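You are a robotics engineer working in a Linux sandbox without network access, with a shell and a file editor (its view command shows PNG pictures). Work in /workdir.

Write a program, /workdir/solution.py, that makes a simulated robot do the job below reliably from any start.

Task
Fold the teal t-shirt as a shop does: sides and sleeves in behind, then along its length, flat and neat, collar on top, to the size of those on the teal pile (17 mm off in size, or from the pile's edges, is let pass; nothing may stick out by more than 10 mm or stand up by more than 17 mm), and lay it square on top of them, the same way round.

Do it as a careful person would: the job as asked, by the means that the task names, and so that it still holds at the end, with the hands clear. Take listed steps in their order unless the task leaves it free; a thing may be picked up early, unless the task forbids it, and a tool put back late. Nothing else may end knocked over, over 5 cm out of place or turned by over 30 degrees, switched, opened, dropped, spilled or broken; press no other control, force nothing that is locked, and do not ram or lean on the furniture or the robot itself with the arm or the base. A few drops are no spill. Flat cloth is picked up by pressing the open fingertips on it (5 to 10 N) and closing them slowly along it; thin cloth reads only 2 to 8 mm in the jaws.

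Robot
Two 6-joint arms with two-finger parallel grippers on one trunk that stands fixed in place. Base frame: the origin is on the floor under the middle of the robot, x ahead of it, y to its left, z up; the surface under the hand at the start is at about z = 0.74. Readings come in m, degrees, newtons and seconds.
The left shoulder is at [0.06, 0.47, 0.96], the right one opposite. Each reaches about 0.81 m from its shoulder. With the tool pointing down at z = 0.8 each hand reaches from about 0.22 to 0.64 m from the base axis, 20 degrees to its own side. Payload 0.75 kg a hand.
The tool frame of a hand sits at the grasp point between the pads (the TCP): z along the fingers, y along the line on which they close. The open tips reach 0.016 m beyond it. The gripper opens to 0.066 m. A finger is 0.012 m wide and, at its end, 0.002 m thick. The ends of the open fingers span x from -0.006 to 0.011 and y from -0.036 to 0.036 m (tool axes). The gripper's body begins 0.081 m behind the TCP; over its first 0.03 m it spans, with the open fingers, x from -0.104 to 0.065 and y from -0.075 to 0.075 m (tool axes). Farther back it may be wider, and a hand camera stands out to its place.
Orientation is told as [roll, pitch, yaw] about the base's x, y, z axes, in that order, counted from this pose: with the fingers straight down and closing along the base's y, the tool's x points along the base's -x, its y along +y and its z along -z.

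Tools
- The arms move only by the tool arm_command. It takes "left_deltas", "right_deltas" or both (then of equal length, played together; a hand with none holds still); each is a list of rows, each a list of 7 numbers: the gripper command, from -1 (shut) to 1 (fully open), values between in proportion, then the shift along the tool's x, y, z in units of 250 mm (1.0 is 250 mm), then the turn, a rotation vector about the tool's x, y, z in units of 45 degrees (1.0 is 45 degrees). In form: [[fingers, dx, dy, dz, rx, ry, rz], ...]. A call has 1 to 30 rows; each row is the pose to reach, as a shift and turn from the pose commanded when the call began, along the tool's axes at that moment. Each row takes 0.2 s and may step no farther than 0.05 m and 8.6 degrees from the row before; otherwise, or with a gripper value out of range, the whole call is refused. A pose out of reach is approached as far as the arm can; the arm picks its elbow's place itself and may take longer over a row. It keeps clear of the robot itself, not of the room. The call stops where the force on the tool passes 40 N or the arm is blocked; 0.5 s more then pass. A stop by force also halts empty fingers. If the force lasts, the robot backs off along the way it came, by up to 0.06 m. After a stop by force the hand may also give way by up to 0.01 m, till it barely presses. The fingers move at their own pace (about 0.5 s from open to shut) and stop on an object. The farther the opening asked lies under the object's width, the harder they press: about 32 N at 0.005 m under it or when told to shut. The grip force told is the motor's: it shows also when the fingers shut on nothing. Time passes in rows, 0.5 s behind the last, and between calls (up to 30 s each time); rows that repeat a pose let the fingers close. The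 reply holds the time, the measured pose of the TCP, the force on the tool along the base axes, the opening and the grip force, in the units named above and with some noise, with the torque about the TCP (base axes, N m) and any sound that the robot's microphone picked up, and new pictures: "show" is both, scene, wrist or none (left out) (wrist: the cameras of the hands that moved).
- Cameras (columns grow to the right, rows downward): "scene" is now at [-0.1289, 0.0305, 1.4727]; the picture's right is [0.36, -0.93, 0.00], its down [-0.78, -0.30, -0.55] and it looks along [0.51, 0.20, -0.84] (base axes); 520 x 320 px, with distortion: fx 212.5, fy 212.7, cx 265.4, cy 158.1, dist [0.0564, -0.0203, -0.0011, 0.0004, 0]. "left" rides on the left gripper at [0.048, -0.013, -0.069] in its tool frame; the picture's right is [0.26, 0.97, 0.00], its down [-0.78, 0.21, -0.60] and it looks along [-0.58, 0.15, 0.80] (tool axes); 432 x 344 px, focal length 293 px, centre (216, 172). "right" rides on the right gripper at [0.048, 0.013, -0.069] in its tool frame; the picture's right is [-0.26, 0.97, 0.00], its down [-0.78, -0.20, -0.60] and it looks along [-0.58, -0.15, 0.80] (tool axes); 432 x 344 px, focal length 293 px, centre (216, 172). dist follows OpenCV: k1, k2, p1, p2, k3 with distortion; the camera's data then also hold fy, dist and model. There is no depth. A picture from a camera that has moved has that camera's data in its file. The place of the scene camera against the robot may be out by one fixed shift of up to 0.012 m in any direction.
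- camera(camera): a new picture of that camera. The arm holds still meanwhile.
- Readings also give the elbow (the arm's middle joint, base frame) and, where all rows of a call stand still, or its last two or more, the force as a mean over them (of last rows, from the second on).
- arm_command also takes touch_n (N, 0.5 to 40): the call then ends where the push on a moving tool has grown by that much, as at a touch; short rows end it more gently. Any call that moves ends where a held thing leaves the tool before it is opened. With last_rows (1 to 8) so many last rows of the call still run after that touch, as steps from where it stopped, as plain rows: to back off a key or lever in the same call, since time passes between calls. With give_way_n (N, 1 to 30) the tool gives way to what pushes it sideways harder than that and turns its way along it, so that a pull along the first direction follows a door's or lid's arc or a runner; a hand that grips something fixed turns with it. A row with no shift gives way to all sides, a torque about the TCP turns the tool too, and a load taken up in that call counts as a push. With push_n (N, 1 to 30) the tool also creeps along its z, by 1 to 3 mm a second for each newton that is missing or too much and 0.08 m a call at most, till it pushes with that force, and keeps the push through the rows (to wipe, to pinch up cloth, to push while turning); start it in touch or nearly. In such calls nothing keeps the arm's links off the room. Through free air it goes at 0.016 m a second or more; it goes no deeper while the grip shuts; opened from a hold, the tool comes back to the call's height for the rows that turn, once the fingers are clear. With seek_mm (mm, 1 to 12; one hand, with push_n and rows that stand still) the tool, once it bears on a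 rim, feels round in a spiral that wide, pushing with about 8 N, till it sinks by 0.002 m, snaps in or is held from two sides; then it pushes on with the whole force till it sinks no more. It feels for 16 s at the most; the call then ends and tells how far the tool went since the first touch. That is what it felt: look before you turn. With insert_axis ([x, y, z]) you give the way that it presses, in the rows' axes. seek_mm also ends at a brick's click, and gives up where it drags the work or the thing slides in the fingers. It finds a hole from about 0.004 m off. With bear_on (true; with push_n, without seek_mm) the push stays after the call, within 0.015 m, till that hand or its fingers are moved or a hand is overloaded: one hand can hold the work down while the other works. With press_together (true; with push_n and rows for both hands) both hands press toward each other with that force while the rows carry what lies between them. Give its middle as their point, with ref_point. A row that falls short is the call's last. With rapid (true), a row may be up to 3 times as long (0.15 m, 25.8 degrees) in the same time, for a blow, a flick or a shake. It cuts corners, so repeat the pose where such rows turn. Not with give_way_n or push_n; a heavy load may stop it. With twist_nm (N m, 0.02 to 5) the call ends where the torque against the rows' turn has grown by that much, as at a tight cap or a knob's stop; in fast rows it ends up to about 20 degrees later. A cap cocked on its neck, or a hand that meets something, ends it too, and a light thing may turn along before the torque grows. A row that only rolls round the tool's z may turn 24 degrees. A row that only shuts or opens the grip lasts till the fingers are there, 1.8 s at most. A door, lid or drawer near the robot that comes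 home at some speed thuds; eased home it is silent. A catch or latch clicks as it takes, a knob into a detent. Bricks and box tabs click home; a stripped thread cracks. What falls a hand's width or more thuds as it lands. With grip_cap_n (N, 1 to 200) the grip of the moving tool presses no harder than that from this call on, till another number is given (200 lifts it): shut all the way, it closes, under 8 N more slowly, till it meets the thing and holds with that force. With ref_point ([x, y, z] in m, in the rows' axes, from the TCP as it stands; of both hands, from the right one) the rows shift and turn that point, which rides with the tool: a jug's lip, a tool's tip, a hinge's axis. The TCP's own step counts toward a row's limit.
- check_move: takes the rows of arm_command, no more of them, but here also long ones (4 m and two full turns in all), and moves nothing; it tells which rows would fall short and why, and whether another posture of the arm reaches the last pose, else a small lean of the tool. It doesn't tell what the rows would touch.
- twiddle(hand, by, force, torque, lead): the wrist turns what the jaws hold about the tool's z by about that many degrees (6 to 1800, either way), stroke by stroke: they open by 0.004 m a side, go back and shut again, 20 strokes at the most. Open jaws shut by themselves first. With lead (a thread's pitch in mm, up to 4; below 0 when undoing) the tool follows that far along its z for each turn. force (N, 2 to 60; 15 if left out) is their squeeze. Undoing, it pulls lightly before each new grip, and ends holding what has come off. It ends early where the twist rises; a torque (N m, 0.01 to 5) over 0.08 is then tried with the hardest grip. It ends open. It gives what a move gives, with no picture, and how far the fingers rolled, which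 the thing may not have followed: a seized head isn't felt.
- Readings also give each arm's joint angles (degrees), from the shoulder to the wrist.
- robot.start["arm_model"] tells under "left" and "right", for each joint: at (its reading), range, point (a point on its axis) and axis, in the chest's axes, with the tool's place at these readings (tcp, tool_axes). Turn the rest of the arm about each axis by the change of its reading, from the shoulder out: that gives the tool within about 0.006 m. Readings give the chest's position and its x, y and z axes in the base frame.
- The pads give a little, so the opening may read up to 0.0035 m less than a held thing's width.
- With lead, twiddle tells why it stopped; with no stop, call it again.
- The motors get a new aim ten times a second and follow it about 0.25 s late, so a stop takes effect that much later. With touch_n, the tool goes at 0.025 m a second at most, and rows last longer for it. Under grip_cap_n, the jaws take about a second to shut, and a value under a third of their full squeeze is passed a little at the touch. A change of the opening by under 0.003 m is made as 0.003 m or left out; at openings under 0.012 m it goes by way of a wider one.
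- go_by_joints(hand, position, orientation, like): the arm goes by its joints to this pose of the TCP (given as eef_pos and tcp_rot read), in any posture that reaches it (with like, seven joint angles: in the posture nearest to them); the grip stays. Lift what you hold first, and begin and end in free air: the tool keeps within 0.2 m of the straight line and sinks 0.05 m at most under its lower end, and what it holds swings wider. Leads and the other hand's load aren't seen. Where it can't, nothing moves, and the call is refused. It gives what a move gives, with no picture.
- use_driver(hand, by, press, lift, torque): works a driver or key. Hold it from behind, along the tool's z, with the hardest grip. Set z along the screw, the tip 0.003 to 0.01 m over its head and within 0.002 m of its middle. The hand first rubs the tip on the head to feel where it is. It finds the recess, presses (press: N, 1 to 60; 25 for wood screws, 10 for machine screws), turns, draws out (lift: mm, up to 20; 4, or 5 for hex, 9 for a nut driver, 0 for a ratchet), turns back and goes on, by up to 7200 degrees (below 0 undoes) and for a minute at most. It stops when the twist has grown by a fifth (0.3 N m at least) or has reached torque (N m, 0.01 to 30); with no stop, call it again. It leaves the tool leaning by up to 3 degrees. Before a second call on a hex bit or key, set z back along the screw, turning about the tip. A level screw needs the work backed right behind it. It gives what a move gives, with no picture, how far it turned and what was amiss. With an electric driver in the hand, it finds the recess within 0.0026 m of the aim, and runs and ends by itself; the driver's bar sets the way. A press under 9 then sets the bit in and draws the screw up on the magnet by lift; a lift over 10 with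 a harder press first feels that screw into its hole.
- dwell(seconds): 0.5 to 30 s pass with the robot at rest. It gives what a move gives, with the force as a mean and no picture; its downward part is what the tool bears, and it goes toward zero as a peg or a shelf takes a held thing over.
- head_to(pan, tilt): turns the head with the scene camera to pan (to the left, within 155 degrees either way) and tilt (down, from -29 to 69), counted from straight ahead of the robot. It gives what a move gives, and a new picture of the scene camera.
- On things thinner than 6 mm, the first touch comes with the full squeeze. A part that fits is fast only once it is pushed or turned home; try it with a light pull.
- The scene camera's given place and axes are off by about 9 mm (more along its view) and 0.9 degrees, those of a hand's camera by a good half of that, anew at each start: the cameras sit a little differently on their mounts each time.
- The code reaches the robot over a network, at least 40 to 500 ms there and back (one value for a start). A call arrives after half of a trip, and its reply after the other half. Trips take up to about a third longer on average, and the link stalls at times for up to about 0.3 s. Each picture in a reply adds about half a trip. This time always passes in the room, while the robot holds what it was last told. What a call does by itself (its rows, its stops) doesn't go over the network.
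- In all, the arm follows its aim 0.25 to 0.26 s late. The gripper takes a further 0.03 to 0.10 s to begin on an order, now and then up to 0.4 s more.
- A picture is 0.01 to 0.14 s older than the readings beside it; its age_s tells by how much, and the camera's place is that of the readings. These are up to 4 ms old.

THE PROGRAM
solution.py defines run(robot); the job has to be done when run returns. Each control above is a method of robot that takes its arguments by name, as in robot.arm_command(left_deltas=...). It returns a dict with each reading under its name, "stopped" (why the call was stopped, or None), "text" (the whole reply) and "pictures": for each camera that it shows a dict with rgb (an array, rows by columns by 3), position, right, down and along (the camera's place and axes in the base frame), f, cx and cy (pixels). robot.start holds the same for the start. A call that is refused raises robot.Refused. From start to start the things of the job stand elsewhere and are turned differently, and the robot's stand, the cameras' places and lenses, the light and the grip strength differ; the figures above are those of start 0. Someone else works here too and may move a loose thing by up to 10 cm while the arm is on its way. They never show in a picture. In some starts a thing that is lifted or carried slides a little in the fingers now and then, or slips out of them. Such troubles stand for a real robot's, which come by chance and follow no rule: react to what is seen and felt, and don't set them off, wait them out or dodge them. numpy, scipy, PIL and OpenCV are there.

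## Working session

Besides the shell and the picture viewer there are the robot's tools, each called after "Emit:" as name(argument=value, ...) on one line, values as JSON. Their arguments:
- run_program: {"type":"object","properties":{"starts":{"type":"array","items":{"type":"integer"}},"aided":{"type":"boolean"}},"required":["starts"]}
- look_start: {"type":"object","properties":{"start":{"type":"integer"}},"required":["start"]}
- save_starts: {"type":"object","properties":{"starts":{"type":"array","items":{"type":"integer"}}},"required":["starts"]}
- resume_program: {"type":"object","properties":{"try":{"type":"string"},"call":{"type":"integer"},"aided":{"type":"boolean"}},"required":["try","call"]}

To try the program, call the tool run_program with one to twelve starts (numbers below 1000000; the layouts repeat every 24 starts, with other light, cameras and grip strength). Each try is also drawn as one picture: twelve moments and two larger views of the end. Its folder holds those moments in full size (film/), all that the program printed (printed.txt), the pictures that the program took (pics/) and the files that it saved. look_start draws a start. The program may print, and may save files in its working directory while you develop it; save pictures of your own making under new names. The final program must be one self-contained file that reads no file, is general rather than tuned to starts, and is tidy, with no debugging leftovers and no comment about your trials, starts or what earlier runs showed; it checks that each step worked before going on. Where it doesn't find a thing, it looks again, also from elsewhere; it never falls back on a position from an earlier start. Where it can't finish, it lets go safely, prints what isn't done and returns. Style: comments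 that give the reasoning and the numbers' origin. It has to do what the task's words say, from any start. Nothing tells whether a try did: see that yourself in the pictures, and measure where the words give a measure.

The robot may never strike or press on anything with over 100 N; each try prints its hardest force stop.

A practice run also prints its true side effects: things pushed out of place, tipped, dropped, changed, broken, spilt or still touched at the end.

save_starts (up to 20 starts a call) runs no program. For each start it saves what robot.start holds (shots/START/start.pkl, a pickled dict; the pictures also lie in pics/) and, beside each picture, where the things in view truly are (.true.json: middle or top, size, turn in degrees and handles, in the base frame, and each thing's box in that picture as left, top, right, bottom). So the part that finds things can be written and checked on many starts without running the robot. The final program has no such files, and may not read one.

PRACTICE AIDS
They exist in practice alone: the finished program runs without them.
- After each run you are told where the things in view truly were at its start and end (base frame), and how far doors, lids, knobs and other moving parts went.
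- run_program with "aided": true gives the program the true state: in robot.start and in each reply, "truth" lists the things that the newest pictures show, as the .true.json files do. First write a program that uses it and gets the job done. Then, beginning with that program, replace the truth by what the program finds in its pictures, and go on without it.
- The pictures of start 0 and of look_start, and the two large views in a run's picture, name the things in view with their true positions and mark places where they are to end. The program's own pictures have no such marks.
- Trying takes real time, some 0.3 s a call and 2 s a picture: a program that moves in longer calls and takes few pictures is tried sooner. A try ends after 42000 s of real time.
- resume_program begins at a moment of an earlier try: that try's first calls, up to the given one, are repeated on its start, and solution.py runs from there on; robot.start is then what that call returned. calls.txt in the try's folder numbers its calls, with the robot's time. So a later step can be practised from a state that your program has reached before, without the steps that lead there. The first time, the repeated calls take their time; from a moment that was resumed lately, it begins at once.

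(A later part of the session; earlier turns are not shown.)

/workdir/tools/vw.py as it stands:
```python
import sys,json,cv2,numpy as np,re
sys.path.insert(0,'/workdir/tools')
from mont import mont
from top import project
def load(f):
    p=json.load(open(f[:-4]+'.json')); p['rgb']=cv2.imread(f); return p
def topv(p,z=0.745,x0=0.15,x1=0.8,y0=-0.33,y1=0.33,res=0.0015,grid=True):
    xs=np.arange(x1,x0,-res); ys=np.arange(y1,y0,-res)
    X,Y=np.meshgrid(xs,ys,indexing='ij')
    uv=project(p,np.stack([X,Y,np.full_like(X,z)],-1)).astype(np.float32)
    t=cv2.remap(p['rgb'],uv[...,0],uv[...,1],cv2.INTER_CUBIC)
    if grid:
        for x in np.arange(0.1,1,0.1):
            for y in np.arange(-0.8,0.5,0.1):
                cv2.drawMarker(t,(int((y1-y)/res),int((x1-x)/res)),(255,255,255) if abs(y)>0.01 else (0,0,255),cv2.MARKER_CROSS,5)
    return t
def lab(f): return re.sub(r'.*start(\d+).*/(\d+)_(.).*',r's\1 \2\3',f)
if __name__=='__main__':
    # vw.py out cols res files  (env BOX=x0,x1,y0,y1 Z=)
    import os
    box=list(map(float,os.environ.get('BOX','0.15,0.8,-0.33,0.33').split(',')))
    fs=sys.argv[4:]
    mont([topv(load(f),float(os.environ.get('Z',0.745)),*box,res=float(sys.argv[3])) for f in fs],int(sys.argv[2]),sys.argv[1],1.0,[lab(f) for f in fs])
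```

```bash
cd /workdir && cat src/c_job.py
```

```text
# ---------------------------------------------------------------- the job

PILE_WIDTH, PILE_LENGTH, PILE_HEIGHT = 0.189, 0.229, 0.062
HALF_BODY, SHIRT_LENGTH = 0.1625, 0.44

# A corner to pinch: where the scene camera sees it, the direction in which it is the outermost bit,
# the way from it to the middle of the grip, the direction of the outer finger, and how the hand stands.
Corner = namedtuple('Corner', 'place outward inset outer yaw pitch roll opening height straight',
                    defaults=[0.0, 0.0, 0.04, 0.004, False])


class Frame(namedtuple('Frame', 'origin along')):
    """A level frame; `across` points to the left of `along`."""

    @property
    def across(self):
        return left_of(self.along)

    def at(self, along, across):
        return self.origin + along * self.along + across * self.across

    def of(self, points):
        return (np.asarray(points)[..., :2] - self.origin) @ np.column_stack([self.along, self.across])


class Job:
    def __init__(self, robot):
        self.robot = robot
        self.arms = Arms(robot)
        self.correction = {camera: np.zeros(6) for camera in ('scene', *HANDS)}
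        self.pile = None

    # ---- looking

    def view(self, camera):
        return View(self.arms.reading['pictures'][camera], self.correction[camera])

    def look_down(self, place, height):
        """The right hand's view from 0.3 m straight above; the hand is turned round, as its camera looks ahead."""
        axes = pitched(bearing('right', place) - 150, -25)
        camera = axes @ np.array([0.048, 0.013, -0.069 - TIP])
        station = {'right': Pose(over(place, height + 0.3) - camera, axes, OPEN)}
        self.arms.move(station, station, show='wrist')
        return self.view('right')

    def stand_back(self, *before, hands=HANDS):
        """Takes the hands up and aside, where they hide neither the shirt nor the pile."""
        aside = {h: Pose(np.array([0.3, 0.45 * SIDE[h], 1.12]), pitched(-20 * SIDE[h], 25), OPEN) for h in hands}
        self.arms.move(*before, aside, show='scene')

    def shirt(self, height=0.005):
        """The shirt's outline in the newest scene picture."""
        pile = np.array([over(self.pile.at(a * (PILE_LENGTH / 2 + 0.02), b * (PILE_WIDTH / 2 + 0.02)), z)
                         for a in (-1, 1) for b in (-1, 1) for z in (0, PILE_HEIGHT)])
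        patches = self.view('scene').patches(grid_round((0.56, -0.2), (0.36, 0.65), 0.002), height, pile)
        if not patches or area(patches[0]) < 0.008:
            raise Trouble('the shirt is not in view')
        return patches[0]

    def calibrate(self):
        """Finds how the cameras sit, by showing them the shut fingertips at places all over the table."""
        self.stand_back()
        self.arms.reading = self.robot.head_to(pan=-15, tilt=47)
        empty = self.view('scene')
        tips, pixels, close_ups = [], [], {hand: [] for hand in HANDS}
        for places in (((0.27, 0.22), (0.27, -0.15)), ((0.42, 0.2), (0.45, -0.2)), ((0.58, 0.15), (0.6, -0.2)),
                       ((0.55, 0.03), (0.66, -0.42)), ((0.27, 0.05), (0.6, -0.6))):
            station = {h: reaching(h, over(place, 0.12), pitched(-70 * SIDE[h], 30), gap=0.0)
                       for h, place in zip(HANDS, places)}
            self.arms.move(station, station, show='both')
            for hand in HANDS:
                close_ups[hand].append(self.arms.reading['pictures'][hand])
                pixel = fingertip_pixel(self.view('scene'), empty, self.arms.pose(hand))
                if pixel is not None:
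                    tips.append(visible_tip(self.arms.pose(hand)))
                    pixels.append(pixel)
        if tips:
            self.correction['scene'] = scene_correction(empty.picture, np.array(tips), np.array(pixels))
        for hand in HANDS:
            self.correction[hand] = wrist_correction(close_ups[hand], self.arms.pose(hand))
        self.stand_back()

    def find_pile(self):
        """The pile is the teal patch with the white print on top; its collar lies beyond the print."""
        view = self.view('scene')
        best = (0, None)
        for outline in view.patches(grid_round((0.5, -0.2), (0.36, 0.65), 0.002), PILE_HEIGHT):
            if 0.03 < area(outline) < 0.09:
                marks = print_marks(view, outline, PILE_HEIGHT - 0.003)
                if len(marks[0]) > best[0]:
                    best = (len(marks[0]), outline, marks)
        if best[0] < 100:
            raise Trouble('the pile is not in view')
        white, yellow = best[2]
        along = print_direction(white, yellow)
        self.pile = Frame(white.mean(0) + 0.052 * along, along)

    # ---- gripping

    def grip_axes(self, hand, corner, place, roll):
        return leaned(level(hand, over(place, 0.002), corner.yaw, corner.pitch) if corner.pitch >= 0
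                      else pitched(corner.yaw, corner.pitch), corner.outer, roll)

    def corner_close_up(self, hand, corner):
        """The corner as the hand's own camera sees it, or None."""
        patches = self.view(hand).patches(grid_round(corner.place, 0.06, 0.001), corner.height)
        near = [p[np.linalg.norm(p - corner.place, axis=1) < 0.035] for p in patches]
        if not any(len(p) for p in near):
            return None
        found = farthest(np.concatenate(near), corner.outward)
        if corner.straight:
            found = corner.place + (found - corner.place) @ corner.outward * corner.outward
        return found if np.linalg.norm(found - corner.place) < 0.031 else None

    def pinch(self, corners, hover=0.035, via=()):
        """Pinches corners off the table, {hand: Corner}; a hand that misses aims anew."""
        arms = self.arms
        corners = dict(corners)
        for attempt, extra_roll in enumerate((0, 4, -3, 7)):
            axes = {h: self.grip_axes(h, c, c.place + c.inset, c.roll + extra_roll) for h, c in corners.items()}

            def above(height, gap=None):
                return {h: Pose(over(c.place + c.inset, height), axes[h], gap) for h, c in corners.items()}
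            arms.move(*([*via, above(hover + 0.04, OPEN)] if attempt == 0 else []), above(hover + 0.007, OPEN), show='wrist')
            for hand, corner in corners.items():
                found = self.corner_close_up(hand, corner)
                if found is None:
                    raise Trouble('a corner is not where it was seen')
                corners[hand] = corner._replace(place=found, inset=corner.inset - 0.002 * attempt * corner.outer)
            # The soft joints trail their aim by millimetres: take that out on the way down, twice.
            for height in (0.024, 0.011):
                station = {}
                for hand, corner in corners.items():
                    trail = (arms.tip(hand) - arms.aim[hand].tip)[:2]
                    lead = axes[hand][:2, 2] * 0.008
                    station[hand] = Pose(over(corner.place + corner.inset - lead - 0.9 * trail, height), axes[hand], corner.opening)
                arms.move(station, show='wrist' if height < 0.02 else 'none')
            # Press, then close along the table; a hair's shift in each row keeps it to its 0.2 s.
            closing = [{h: Pose(p.tip + 0.0006 * (i % 2 == 0) * p.axes[:, 0], p.axes, share * p.gap) for h, p in station.items()}
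                       for i, share in enumerate((0.6, 0.2, 0, 0, 0))]
            arms.move(*[station] * 3, *closing, push_n=min(5 + 2 * attempt, 8), show='both')
            corners = {h: c for h, c in corners.items() if not arms.holds(h)}
            if not corners:
                return
            arms.move({h: Pose(arms.aim[h].tip + 0.012 * UP, arms.aim[h].axes, 0.02) for h in corners})
        raise Trouble('the cloth does not come into the fingers')

    def carry(self, *stations, **options):
        """Moves with cloth in the hands and checks that it is still there."""
        done = self.arms.move(*stations, **options)
        if not all(self.arms.holds(hand) for hand in stations[0]):
            raise Trouble('the cloth slipped out of the fingers')
        if not done:
            raise Trouble('a move was cut short')

    def let_go(self, sweep=np.zeros(2), hands=HANDS):
        """Opens a little, brushes the pinched end flat in the direction of sweep, and stands back."""
        held = {hand: self.arms.aim[hand] for hand in hands}
        self.stand_back(*({h: reaching(h, p.tip + np.append(sweep * share, rise), p.axes, gap=gap) for h, p in held.items()}
                          for share, rise, gap in ((0, 0.001, 0.012), (0.5, 0.002, 0.025), (1, 0.004, None),
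                                                   (1, 0.07, None), (1, 0.14, None))), hands=hands)

    # ---- the steps

    def spread(self):
        """Lifts the heap by its outermost bits, shakes it out and draws it onto the table."""
        heap = self.shirt(0.01)
        corners = {}
        for hand, outward in (('left', direction(140)), ('right', direction(-100))):
            place = farthest(heap, outward)
            inward = unit(heap.mean(0) - place)
            yaw = bearing(hand, place)
            corners[hand] = Corner(place, outward, 0.018 * inward, -inward, yaw, pitch=14, opening=0.055)
        self.pinch(corners, hover=0.06)

        def apart(x, half, height, pitch, yaw=50, y=0.0):
            return {h: Pose(over((x, y + SIDE[h] * half), height), pitched(-SIDE[h] * yaw, pitch)) for h in HANDS}
        off = {h: Pose(self.arms.tip(h) + [0, 0.01 * SIDE[h], 0.09], self.arms.aim[h].axes) for h in HANDS}
        self.carry(off, apart(0.458, 0.18, 0.42, 50), apart(0.458, 0.216, 0.42, 50))
        shakes = [apart(0.458, 0.206, 0.5, 50), apart(0.458, 0.186, 0.36, 50)] * 2
        self.carry(*shakes, apart(0.458, 0.206, 0.42, 50), apart(0.458, 0.216, 0.42, 50), step=0.149, turn=25, rapid=True)
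        self.carry(apart(0.63, 0.214, 0.33, 58, 35, 0.08), apart(0.383, 0.218, 0.055, 20, y=0.08),
                   apart(0.303, 0.219, 0.017, 15, y=0.08))
        self.let_go()

    def lay_crosswise(self):
        """Hangs the shirt by one side's cuff and hem corner and draws it face down across the table."""
        outline = self.shirt()
        hem_left, hem_right = farthest(outline, direction(40)), farthest(outline, direction(-40))
        if abs(np.linalg.norm(hem_left - hem_right) - 2 * HALF_BODY) > 0.03:
            raise Trouble('the shirt did not come open')
        leftward = unit(hem_left - hem_right)
        ahead = -left_of(leftward)
        outward = unit(farthest(outline, -leftward) - (hem_right - 0.22 * ahead + 0.05 * leftward))
        cuff = farthest(outline, outward)
        self.pinch({'left': Corner(cuff, outward, -0.012 * outward, outward, bearing('left', cuff), pitch=14),
                    'right': Corner(hem_right, unit(ahead - leftward), 0.007 * leftward - 0.014 * ahead, -leftward, 25)},
                   via=[{'left': reaching('left', over((0.30, 0.0), 0.16), pitched(-60), 15),
                         'right': reaching('right', over((0.52, -0.2), 0.16), pitched(25), 15)}])

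        def hanging(x, height, lean=0, hem_ahead=0.0, hem_lower=0.083):
            half = math.sqrt(P['span'] ** 2 - hem_lower ** 2) / 2
            return {'left': reaching('left', over((x, 0.01 + half), height), pitched(-75), lean),
                    'right': reaching('right', over((x + hem_ahead, 0.01 - half), height - hem_lower), pitched(-60), lean)}
        off = {h: Pose(self.arms.tip(h) + 0.055 * UP, self.arms.aim[h].axes) for h in HANDS}
        rising = {'left': reaching('left', over((0.31, 0.03), 0.24 - P['tilt'] / 2), pitched(-66), 25),
                  'right': reaching('right', over((0.57, -0.12), 0.18 + P['tilt'] / 2), pitched(0), 25)}
        self.carry(off, rising, hanging(0.46, 0.40 - P['tilt'] / 2, 25 + 100 * P['tilt'], 0.03, 0.083 - P['tilt']),
                   hanging(0.50, 0.52 - P['tilt'] / 3, 45 + 100 * P['tilt'], 0, 0.083 - P['tilt']), step=0.045, show='scene')
        self.carry(hanging(0.70, 0.51, 60), hanging(0.70, 0.47, 60), step=0.04, show='scene')
        self.carry(hanging(0.48, 0.33, 25, 0.015, 0.08), hanging(0.25, 0.19, 0, 0.025, 0.072), step=0.04, show='scene')

    def fold_near_side(self):
        """Lays the side that still hangs from the hands over onto the shirt's back."""
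        middle = (self.arms.tip('left') + self.arms.tip('right'))[:2] / 2
        point, normal = edge(self.shirt(), np.array([1.0, 0.0]), middle + [0.22, -0.06], 0.08)
        frame = Frame(point - HALF_BODY * normal, -left_of(normal))
        along = frame.of(middle)[0]
        fold, cuff, hem = 0.097, 0.225, 0.142

        def sides(at_cuff, at_hem):
            return {'left': reaching('left', over(frame.at(along - 0.1575, at_cuff[0]), at_cuff[1]), pitched(-90)),
                    'right': reaching('right', over(frame.at(along + 0.1575, at_hem[0]), at_hem[1]), pitched(-80))}
        self.carry(sides((-fold - 0.02, cuff - fold), (-fold - 0.005, hem - fold + 0.005)),
                   sides((-fold + 0.04, 0.8 * (cuff - fold)), (-fold + 0.015, hem - fold)),
                   sides((cuff - 2 * fold, 0.016), (hem - 2 * fold, 0.014)), step=0.03, show='both')
        self.let_go(0.012 * frame.across)

    def press(self, stations, push, step):
        """Presses the fingertips on the shirt and slides them through the stations; the table is slippery."""
        def raised(station):
            return {h: p._replace(tip=p.tip + 0.09 * UP) for h, p in station.items()}
        self.arms.move(raised(stations[0]), stations[0])
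        done = self.arms.move(*[stations[0]] * 4, *stations[1:], step=step, push_n=push, show='both')
        self.stand_back(raised({h: self.arms.aim[h] for h in stations[0]}), hands=tuple(stations[0]))
        return done

    def body_frame(self, outline):
        """The frame of the crosswise shirt, from its far side seam, with the origin at the collar; and its length."""
        hem = farthest(outline, direction(-45))
        point, normal = edge(outline, np.array([1.0, 0.0]), hem + [0, 0.11], 0.09)
        frame = Frame(point - HALF_BODY * normal, -left_of(normal))
        ends = frame.of(outline)[:, 0]
        return Frame(frame.at(ends.min(), 0), frame.along), np.ptp(ends)

    def smooth(self):
        """Pulls out the pleat that hanging leaves at the armpit, and brings the far sleeve within reach."""
        frame, length = self.body_frame(self.shirt())
        goal = Frame(np.array([0.345, 0.255]), direction(-90))

        def pressed(frame, length):
            return {'left': Pose(over(frame.at(0.055, 0.01), 0.014), pitched(-50), 0.0),
                    'right': Pose(over(frame.at(length - 0.06, 0.01), 0.014), pitched(50), 0.0)}
        self.press([pressed(frame, length), pressed(goal, SHIRT_LENGTH + P['pull'])], P['push'], 0.015)

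    def near_fold_frame(self):
        outline = self.shirt()
        middle = (outline.min(0) + outline.max(0)) / 2
        point, normal = edge(outline, np.array([-1.0, 0.0]), middle, 0.18)
        return outline, Frame(point - normal * PILE_WIDTH / 2, left_of(normal))

    def fold_far_side(self):
        """Folds the far side and its sleeve in, so that a strip as wide as the pile is left."""
        outline, frame = self.near_fold_frame()
        along, across = frame.along, frame.across
        to_cuff, to_hem = unit(across - 0.35 * along), unit(across + along)
        hem_part = outline[frame.of(outline)[:, 0] > 0.1]
        yaw = heading(along)
        self.pinch({'left': Corner(farthest(outline, to_cuff), to_cuff, 0.012 * along - 0.016 * across, across, yaw + 22, roll=2),
                    'right': Corner(farthest(hem_part, to_hem), to_hem, -0.007 * across - 0.014 * along, across, yaw, roll=2)})
        _, frame = self.near_fold_frame()
        (cuff_along, cuff), (hem_along, hem) = (frame.of(self.arms.tip(hand)) for hand in HANDS)
        fold = PILE_WIDTH / 2 - 0.002

        def sides(at_cuff, at_hem, twist):
            return {'left': reaching('left', over(frame.at(cuff_along, at_cuff[0]), at_cuff[1]), pitched(yaw + twist)),
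                    'right': reaching('right', over(frame.at(hem_along, at_hem[0]), at_hem[1]), pitched(yaw))}
        self.carry(sides((cuff - 0.04, 0.05), (hem, 0.006), 15), sides((2 * hem - cuff - 0.01, 0.07), (hem - 0.01, 0.025), 0),
                   sides((2 * fold - cuff + 0.05, 0.055), (2 * fold - hem + 0.04, 0.042), -10),
                   sides((2 * fold - cuff, 0.02), (2 * fold - hem, 0.014), -15), step=0.03, show='both')
        self.let_go(-0.012 * frame.across)

    def rectangle(self, along, reach, height=0.006):
        """The folded shirt's frame, length and width; along is roughly its long direction."""
        outline = self.shirt(height)
        middle = outline.mean(0)
        (left, left_normal), (right, right_normal) = (edge(outline, side * left_of(along), middle, reach) for side in (1, -1))
        frame = Frame((left + right) / 2, -left_of(unit(left_normal - right_normal)))
        ends = frame.of(outline)[:, 0]
        return (Frame(frame.at((ends.min() + ends.max()) / 2, 0), frame.along), np.ptp(ends),
                (left - right) @ frame.across)

    def turn_strip(self):
        """Turns the strip so that the collar is next to the robot, where both hands reach it."""
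        frame, length, _ = self.rectangle(np.array([0.0, -1.0]), 0.17)
        goal = np.array([0.26, 0.005]) + direction(-10) * length / 2

        def pressed(share):
            yaw = heading(frame.along) + (-10 - heading(frame.along)) * share
            now = Frame(frame.origin + (goal - frame.origin) * share, direction(yaw))
            return {'left': reaching('left', over(now.at(-0.15, 0), 0.014), pitched(yaw), 16, 0.0),
                    'right': reaching('right', over(now.at(0.13, 0), 0.014), pitched(yaw + 70), 12 + 24 * share, 0.0)}
        self.press([pressed(share) for share in np.linspace(0, 1, 7)], 6, 0.03)

    def fold_length(self):
        """Lays the collar end over onto the hem."""
        frame, length, width = self.rectangle(np.array([1.0, 0.0]), 0.17)
        outline = self.shirt()
        yaw = heading(frame.along)
        corners = {}
        for hand in HANDS:
            outward = unit(SIDE[hand] * frame.across - frame.along)
            corners[hand] = Corner(farthest(outline, outward), outward, P['deep'] * frame.along - 0.02 * SIDE[hand] * frame.across,
                                   -frame.along, yaw + 90 * SIDE[hand], pitch=-P['out'], roll=P['roll'], opening=P['open'])
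        self.pinch(corners)
        grips = {hand: frame.of(self.arms.tip(hand)) for hand in HANDS}
        start = np.mean([grip[0] for grip in grips.values()])

        def collar(along, height, lean=0):
            return {h: reaching(h, over(frame.at(along + grips[h][0] - start, grips[h][1]), height),
                                leaned(pitched(yaw + 90 * SIDE[h], -P['out']), frame.along, lean)) for h in HANDS}
        self.carry(collar(start, 0.08), collar(start - P['back'], P['raise']), step=0.035, show='both')
        hem = frame.of(edge(self.shirt(), frame.along, frame.at(0.0, 0), 0.05)[0])[0]
        end = hem - P['short']
        self.carry(collar(end - 0.2, P['raise'] - 0.01), collar(end - 0.09, 0.11, P['lean'] / 2), collar(end, 0.03, P['lean']), step=0.035, show='both')
        self.let_go(P['sweep'] * frame.along)
```

```bash
cd /workdir && cat src/z_dev.py; echo ------; cat exp/f2.py; echo -----; cat exp/f3.py; echo ------; cat exp/f4.py; echo; cat tools/pics.py
```

```text
# ======================= development harness (not part of the final program)
import inspect, pickle, time, os
LOGF = open('log.txt', 'w')
def say(*a): print(*[np.round(x, 4).tolist() if isinstance(x, np.ndarray) else x for x in a], file=LOGF, flush=True)
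def things(r):
    t = r.get('truth'); return (t['things'] if isinstance(t, dict) else t) or []
def true_shirt(r):
    t = [x for x in things(r) if x['name'] == 'teal t-shirt']; return t[0] if t else None
def variant(batch):
    for k in range(100):
        try: os.close(os.open(f'/tmp/variant_{batch}_{k}', os.O_CREAT | os.O_EXCL)); return k
        except FileExistsError: pass
class Tap:
    def __init__(s, robot):
        s.r = robot; s.start = robot.start; s.Refused = robot.Refused; s.t0 = time.time(); s.log = [('start', dict(robot.start), None)]; s.notes = []
    def __getattr__(s, name):
        def call(**kw):
            f = inspect.currentframe().f_back; names = []; arms = None
            while f and f.f_code.co_name not in ('run', 'core_run'):
                if f.f_code.co_name == 'move': arms = f.f_locals.get('self'); rows = f.f_locals['rows']; last = f.f_locals['last']
                elif not f.f_code.co_name.startswith(('<', 'wrapped')): names.append(f.f_code.co_name)
                f = f.f_back
            r = getattr(s.r, name)(**kw)
            hs = [h for h in HANDS if h + '_deltas' in kw]
            tag = '.'.join(names[::-1]) + ('!' if 'push_n' in kw else '') + ' ' + ('both' if len(hs) == 2 else hs[0] if hs else name)
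            s.log.append((tag, dict(r), {h: tuple(rows[h][last]) for h in hs} if arms else None))
            say(f"[{len(s.log)-1}] {tag} t={r.get('time_s')} real={time.time()-s.t0:.0f}", r.get('stopped') or '', [l for l in r['text'].split('\n') if 'reach' in l or 'sound' in l] or '')
            for h in hs:
                R = tool_axes(r[h + '_tcp_rot']); tip = np.array(r[h + '_eef_pos']) + TIP * R[:, 2]
                m = min(slack(h, p.tip, p.axes) for p in rows[h][1:])
                say('    ', h, 'tip', tip, r[h + '_tcp_rot'], 'err', np.round(1000 * (tip - rows[h][last].tip)).astype(int), 'F', r[h + '_contact_force'], 'gap', r[h + '_finger_gap'], f'!!slack {m:.3f}' if m < -0.002 else '')
            t = true_shirt(r)
            if t: say('     shirt', t['own_corners'], t['neck'], t['top_z'])
            return r
        return call
    def save(s): pickle.dump(s.log, open('log.pkl', 'wb'))

import glob
def resumed(robot,run):
    for d in glob.glob(f'/workdir/runs/{run}_start*'):
        if f"t={robot.start['time_s']} " not in open(d+'/log.txt').read(): continue
        for i,(t,r,c) in enumerate(pickle.load(open(d+'/log.pkl','rb'))):
            if r['time_s']==robot.start['time_s'] and np.allclose(r['left_eef_pos'],robot.start['left_eef_pos'],atol=0.0006) and np.allclose(r['right_eef_pos'],robot.start['right_eef_pos'],atol=0.0006):
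                j=Job(robot); j.correction,p=pickle.load(open(d+'/state.pkl','rb')); j.pile=Frame(*p)
                pickle.dump((j.correction,tuple(j.pile)),open('state.pkl','wb'))
                if c: j.arms.aim.update({h:Pose(*p) for h,p in c.items()})
                j.arms.reading=r
                return j,int(d.split('start')[-1]),t
def tell(j,tag=''):
    r=j.arms.reading; T=true_shirt(r); p=[x for x in things(r) if x['name'].startswith('fold') and x['centre'][2]>0.785]
    if T and p:
        f=Frame(np.array(p[0]['centre'][:2]),direction(p[0]['yaw']+90)); c=np.array(T['corners'])
        say('TELL',tag,p[0]['centre'],p[0]['yaw'],np.round(1000*np.c_[f.of(c),c[:,2]-0.802]).astype(int).tolist(),T['top_z'])
def _spy(name):
    f=getattr(Job,name)
    def wrapped(self,*a,**k):
        r=f(self,*a,**k); say('  >',name,*[x for x in a if isinstance(x,str)],*([a[1].place] if name=='corner_close_up' else []),'->',short(r)); return r
    setattr(Job,name,wrapped)
def short(r):
    if isinstance(r,Frame): return f"F({r.origin[0]:.3f},{r.origin[1]:.3f},{heading(r.along):.1f})"
    if isinstance(r,tuple): return ' '.join(short(x) for x in r)
    return str(np.round(r,4)) if isinstance(r,(float,np.ndarray)) else str(r)
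for n in ('corner_close_up','rectangle','body_frame'): _spy(n)
def run(robot):
    t=Tap(robot)
    try: job(t)
    except Trouble as e: say('TROUBLE',e); print('TROUBLE',e)
    finally: t.save()
------
P=dict(deep=0.006,out=12,roll=4,open=0.04,back=0.0,short=0.0,lean=0,sweep=0.03,span=0.33,tilt=0.0,pull=0.008,push=5); P['raise']=0.18
def tell(j,tag=''):
    r=j.arms.reading; T=true_shirt(r); p=[x for x in things(r) if x['name'].startswith('fold') and x['centre'][2]>0.785]
    if T and p:
        f=Frame(np.array(p[0]['centre'][:2]),direction(p[0]['yaw']+90)); c=np.array(T['corners'])
        say('TELL',tag,p[0]['centre'],p[0]['yaw'],np.round(1000*np.c_[f.of(c),c[:,2]-0.802]).astype(int).tolist(),T['top_z'])
def transport(j,mode):
    arms=j.arms; pile=j.pile; h='right'
    f,l,w=j.rectangle(np.array([1.,0]),0.07,0.012); turn=wrap(heading(pile.along)-heading(f.along))
    if mode=='A':
        def pressed(fr,yaw): p=over(fr.at(-0.04,-0.01),0.025); return {h:Pose(p,level(h,over(p,0.002),yaw),OPEN)}
        y0=heading(f.along)+35; a0=np.clip(pile.of(f.origin)[0],0,0.25)
        mid=pile.at(a0,0.24)
        st=[pressed(Frame(f.origin+(mid-f.origin)*s,direction(heading(f.along)+turn*s)),y0+turn*s) for s in (0,0.33,0.66,1)]
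        g=Frame(pile.at(0.25,0.15),pile.along)
        j.press(st+[pressed(Frame(pile.at(0.25,0.22),pile.along),y0+turn),pressed(g,y0+turn)],4,0.035)
        f=g; turn=0
    if mode in 'AC':
        D=unit(-f.along*0.77-f.across*0.64); k=f.at(-l/2+0.003,-w/2+0.003); yaw=heading(D)+90
        yaw=(yaw-bearing(h,k)+90)%180-90+bearing(h,k)
        if mode=='A': j.corner_close_up=lambda hand,c:c.place
        j.pinch({h:Corner(k,D,-0.012*D,D,yaw,opening=0.045,height=0.015)},hover=0.075)
        end=pile.at(-l/2+0.008,-w/2+0.008); E=direction(heading(pile.along)+31)
        def at(s,z): return {h:reaching(h,over(end+E*s,z),pitched(yaw+turn))}
        t=arms.tip(h)
        if mode=='A': j.carry({h:Pose(t+0.05*UP,arms.aim[h].axes)},at(0.28,0.10),at(0.24,0.17),at(0.13,0.17),step=0.025,show='both')
        else:
            j.carry({h:Pose(t+0.08*UP,arms.aim[h].axes)},{h:reaching(h,over(f.at(-0.03,-0.05),0.36),pitched(yaw))},step=0.035,show='both')
            j.carry(at(0.3,0.37),at(0.3,0.30),step=0.035,show='both'); tell(j)
            j.carry(at(0.2,0.22),at(0.13,0.17),step=0.025,show='both')
        tell(j)
        j.carry(at(0.07,0.17),at(0.025,0.12),at(0.004,0.087),step=0.02,show='both'); tell(j)
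    else:
        k=f.at(-l/2,0); yaw=heading(f.along)-90
        j.pinch({h:Corner(k,-f.along,0.012*f.along,-f.along,yaw,opening=0.045,height=0.018,straight=True)},hover=0.06)
        t=arms.tip(h); lat=f.of(t)[1]
        def at(a,z): return {h:reaching(h,over(pile.at(a,lat),z),pitched(yaw+turn))}
        j.carry({h:Pose(t+0.08*UP,arms.aim[h].axes)},{h:reaching(h,over(f.at(0,0),0.32),pitched(yaw))},step=0.035,show='both')
        e=-l/2+0.008
        if mode=='B':
            j.carry(at(0.15,0.32),at(0.15,0.245),step=0.035,show='both'); tell(j)
            j.carry(at(0.05,0.22),at(-0.04,0.16),step=0.025,show='both'); tell(j)
        else:
            j.carry(at(0.12,0.32),at(0.11,0.295),step=0.035,show='both'); tell(j)
            j.carry(at(0.03,0.25),at(-0.04,0.19),step=0.025,show='both'); tell(j)
        j.carry(at(e+0.02,0.115),at(e+0.004,0.087),step=0.02,show='both'); tell(j)
    j.let_go(hands=(h,)); tell(j,'laid')
def look_down(j,f,z):
    yaw=heading(f.along); R=pitched(yaw,-8)
    st={'right':reaching('right',over(f.at(0.0,0.0),z+0.22),pitched(yaw,20),gap=OPEN)}
    j.arms.move(st,st,show='wrist')
def job(robot):
    k=variant('f2')
    if k%2: P.update(back=0.04,lean=20); P['raise']=0.24
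    if (k//2)%2: P.update(tilt=0.16)
    mode='BDCA'[k//3%4]
    say('variant',k,mode,P)
    j=Job(robot); robot.job=j
    j.calibrate(); j.find_pile()
    pickle.dump((j.correction,tuple(j.pile)),open('state.pkl','wb'))
    j.spread(); j.lay_crosswise(); j.fold_near_side(); j.smooth(); j.fold_far_side(); j.turn_strip(); j.fold_length()
    f,l,w=j.rectangle(np.array([1.,0]),0.07,0.012); look_down(j,f,0.02); j.stand_back()
    transport(j,mode); look_down(j,j.pile,0.08); tell(j,'end')
    if k%2==0:
        def pressed(a): p=over(j.pile.at(a,0),0.09); return {'right':Pose(p,level('right',p,heading(j.pile.along)),OPEN)}
        j.press([pressed(0),pressed(0.02)],3,0.01); tell(j,'slid')
def _spy(name):
    f=getattr(Job,name)
    def wrapped(self,*a,**k):
        r=f(self,*a,**k); say('  >',name,*[x for x in a if isinstance(x,str)],*([a[1].place] if name=='corner_close_up' else []),'->',r); return r
    setattr(Job,name,wrapped)
for n in ('corner_close_up','rectangle','body_frame'): _spy(n)
def run(robot):
    t=Tap(robot)
    try: job(t)
    except Trouble as e: say('TROUBLE',e); print('TROUBLE',e)
    finally: t.save()
-----
P=dict(deep=0.006,out=12,roll=4,open=0.04,back=0.04,short=0.0,lean=20,sweep=0.02,span=0.33,tilt=0.0,pull=0.035,push=6); P['raise']=0.24
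def job(robot):
    j,s,t=resumed(robot,'024'); say('variant',s,t)
    if s==0:
        pile=Frame(np.array([0.447,-0.392]),direction(-4)); h='right'
        j.look_down(pile.origin,0.085); tell(j,'before')
        c=np.array([-0.026,0.012])
        for d,turn,push in (((0.026,-0.012),-8,3),((0,0),20,3),((0,0),-20,3),((0,0.025),0,3),((0,-0.025),0,3),((0.025,0),0,3),((-0.025,0),0,3)):
            def pressed(c,a): p=over(pile.at(*c),0.09); return {h:Pose(p,pitched(-4+a),OPEN)}
            j.arms.move({h:Pose(over(pile.at(*c),0.16),pitched(-4),OPEN)},pressed(c,0))
            j.arms.move(*[pressed(c,0)]*4,pressed(c+d,turn),pressed(c+d,turn),step=0.01,turn=5,push_n=push,show='wrist'); c=c+d
            j.arms.move({h:Pose(j.arms.aim[h].tip+0.06*UP,j.arms.aim[h].axes)})
            j.look_down(pile.origin,0.085); tell(j,f'{d} {turn}')
        return
    j.smooth(); f,l=j.body_frame(j.shirt())
    if l<0.43: j.smooth(); j.body_frame(j.shirt())
    j.look_down(np.array([0.38,0.05]),0.1); j.stand_back()
------
P={}
def job(robot):
    j,s,t=resumed(robot,'024'); k=variant('f4'); say('variant',k,s,t)
    def hanging(x=0.5,height=0.52,lean=45,low=0.083,span=0.33,yaw=0,y=0.01,roll=0):
        half=math.sqrt(span**2-low**2)/2
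        return {'left':reaching('left',over((x,y+half),height),pitched(-75+yaw),lean+roll),'right':reaching('right',over((x,y-half),height-low),pitched(-60),lean)}
    def do(tag,*st,**o):
        j.arms.move(*st,show='scene',**o); T=true_shirt(j.arms.reading); a=j.arms.tip('left')
        say('NECK',tag,np.round(1000*(T['neck']-a)).astype(int),np.round(1000*(T['own_corners'][3]-a)).astype(int))
    H=hanging()
    do('base',H,H)
    tests={'low':lambda:(do('low',hanging(height=0.56,low=0.18,lean=55)),do('back',H)),
      'yaw+':lambda:(do('yaw+',hanging(yaw=80)),do('back',H)),
      'yaw-':lambda:(do('yaw-',hanging(yaw=-70)),do('back',H)),
      'narrow':lambda:(do('narrow',hanging(span=0.25)),do('back',H)),
      'wide':lambda:(do('wide',hanging(span=0.37)),do('back',H)),
      'swingx':lambda:(do('swingx',hanging(x=0.62,lean=60)),do('r',hanging(x=0.4),H,H,H,step=0.149,turn=25,rapid=True)),
      'swingy':lambda:(do('swingy',hanging(y=0.1),hanging(y=-0.08),hanging(y=0.1),H,H,H,step=0.149,turn=25,rapid=True),),
      'shake':lambda:(do('shake',*[hanging(height=h,lean=55) for h in (0.59,0.45,0.59,0.45,0.59,0.45,0.52)],H,H,step=0.149,turn=25,rapid=True),)}
    for n in (['low','yaw+','yaw-','narrow','wide','swingx','swingy','shake'],['shake','swingy','swingx'],['swingx','swingy'])[k]: tests[n]()

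# pics.py out cols scale run cam tagregex[:k] [starts]   -> montage of pictures in log.pkl; cam 'top' = rectified scene
import sys,pickle,re,glob,os,cv2,numpy as np
sys.path.insert(0,'/workdir/tools')
from mont import mont
from vw import topv
out,cols,scale,run=sys.argv[1],int(sys.argv[2]),float(sys.argv[3]),sys.argv[4]
specs=sys.argv[5].split(',')
ds=sorted(glob.glob(f'/workdir/runs/{run}_start*'),key=lambda d:int(d.split('start')[-1]))
if len(sys.argv)>6: ds=[f'/workdir/runs/{run}_start{s}' for s in sys.argv[6].split(',')]
box=list(map(float,os.environ.get('BOX','0.18,0.72,-0.29,0.29').split(',')))
crop=os.environ.get('CROP')
ims=[];labs=[]
for d in ds:
    try: L=pickle.load(open(d+'/log.pkl','rb'))
    except Exception as e: continue
    v=open(d+'/log.txt').readline().split()[1:2]
    for sp in specs:
        cam,tag,*k=sp.split(':')
        c={'top':'scene','s':'scene','l':'left','r':'right','tl':'left','tr':'right'}[cam]
        hits=[(t,r['pictures'][c]) for t,r,_ in L if re.search(tag,t) and c in (r.get('pictures') or {})]
        if k:
            try: hits=[hits[int(k[0])]]
            except IndexError: hits=[]
        if not hits and len(specs)>1 and ims: ims.append(np.zeros_like(ims[-1])); labs.append('')
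        for t,p in hits:
            p=dict(p); p['rgb']=np.ascontiguousarray(p['rgb'][...,::-1])
            if cam[0]=='t': im=topv(p,float(os.environ.get('Z',0.745)),*box,res=0.002/scale)
            else:
                im=p['rgb']
                if crop: x0,y0,x1,y1=map(int,crop.split(',')); im=im[y0:y1,x0:x1]
                im=cv2.resize(im,None,fx=scale,fy=scale,interpolation=cv2.INTER_AREA if scale<1 else cv2.INTER_CUBIC)
            ims.append(im); labs.append(f"s{d.split('start')[-1]} v{''.join(v)} {t}")
mont(ims,cols,out,1.0,labs)
```

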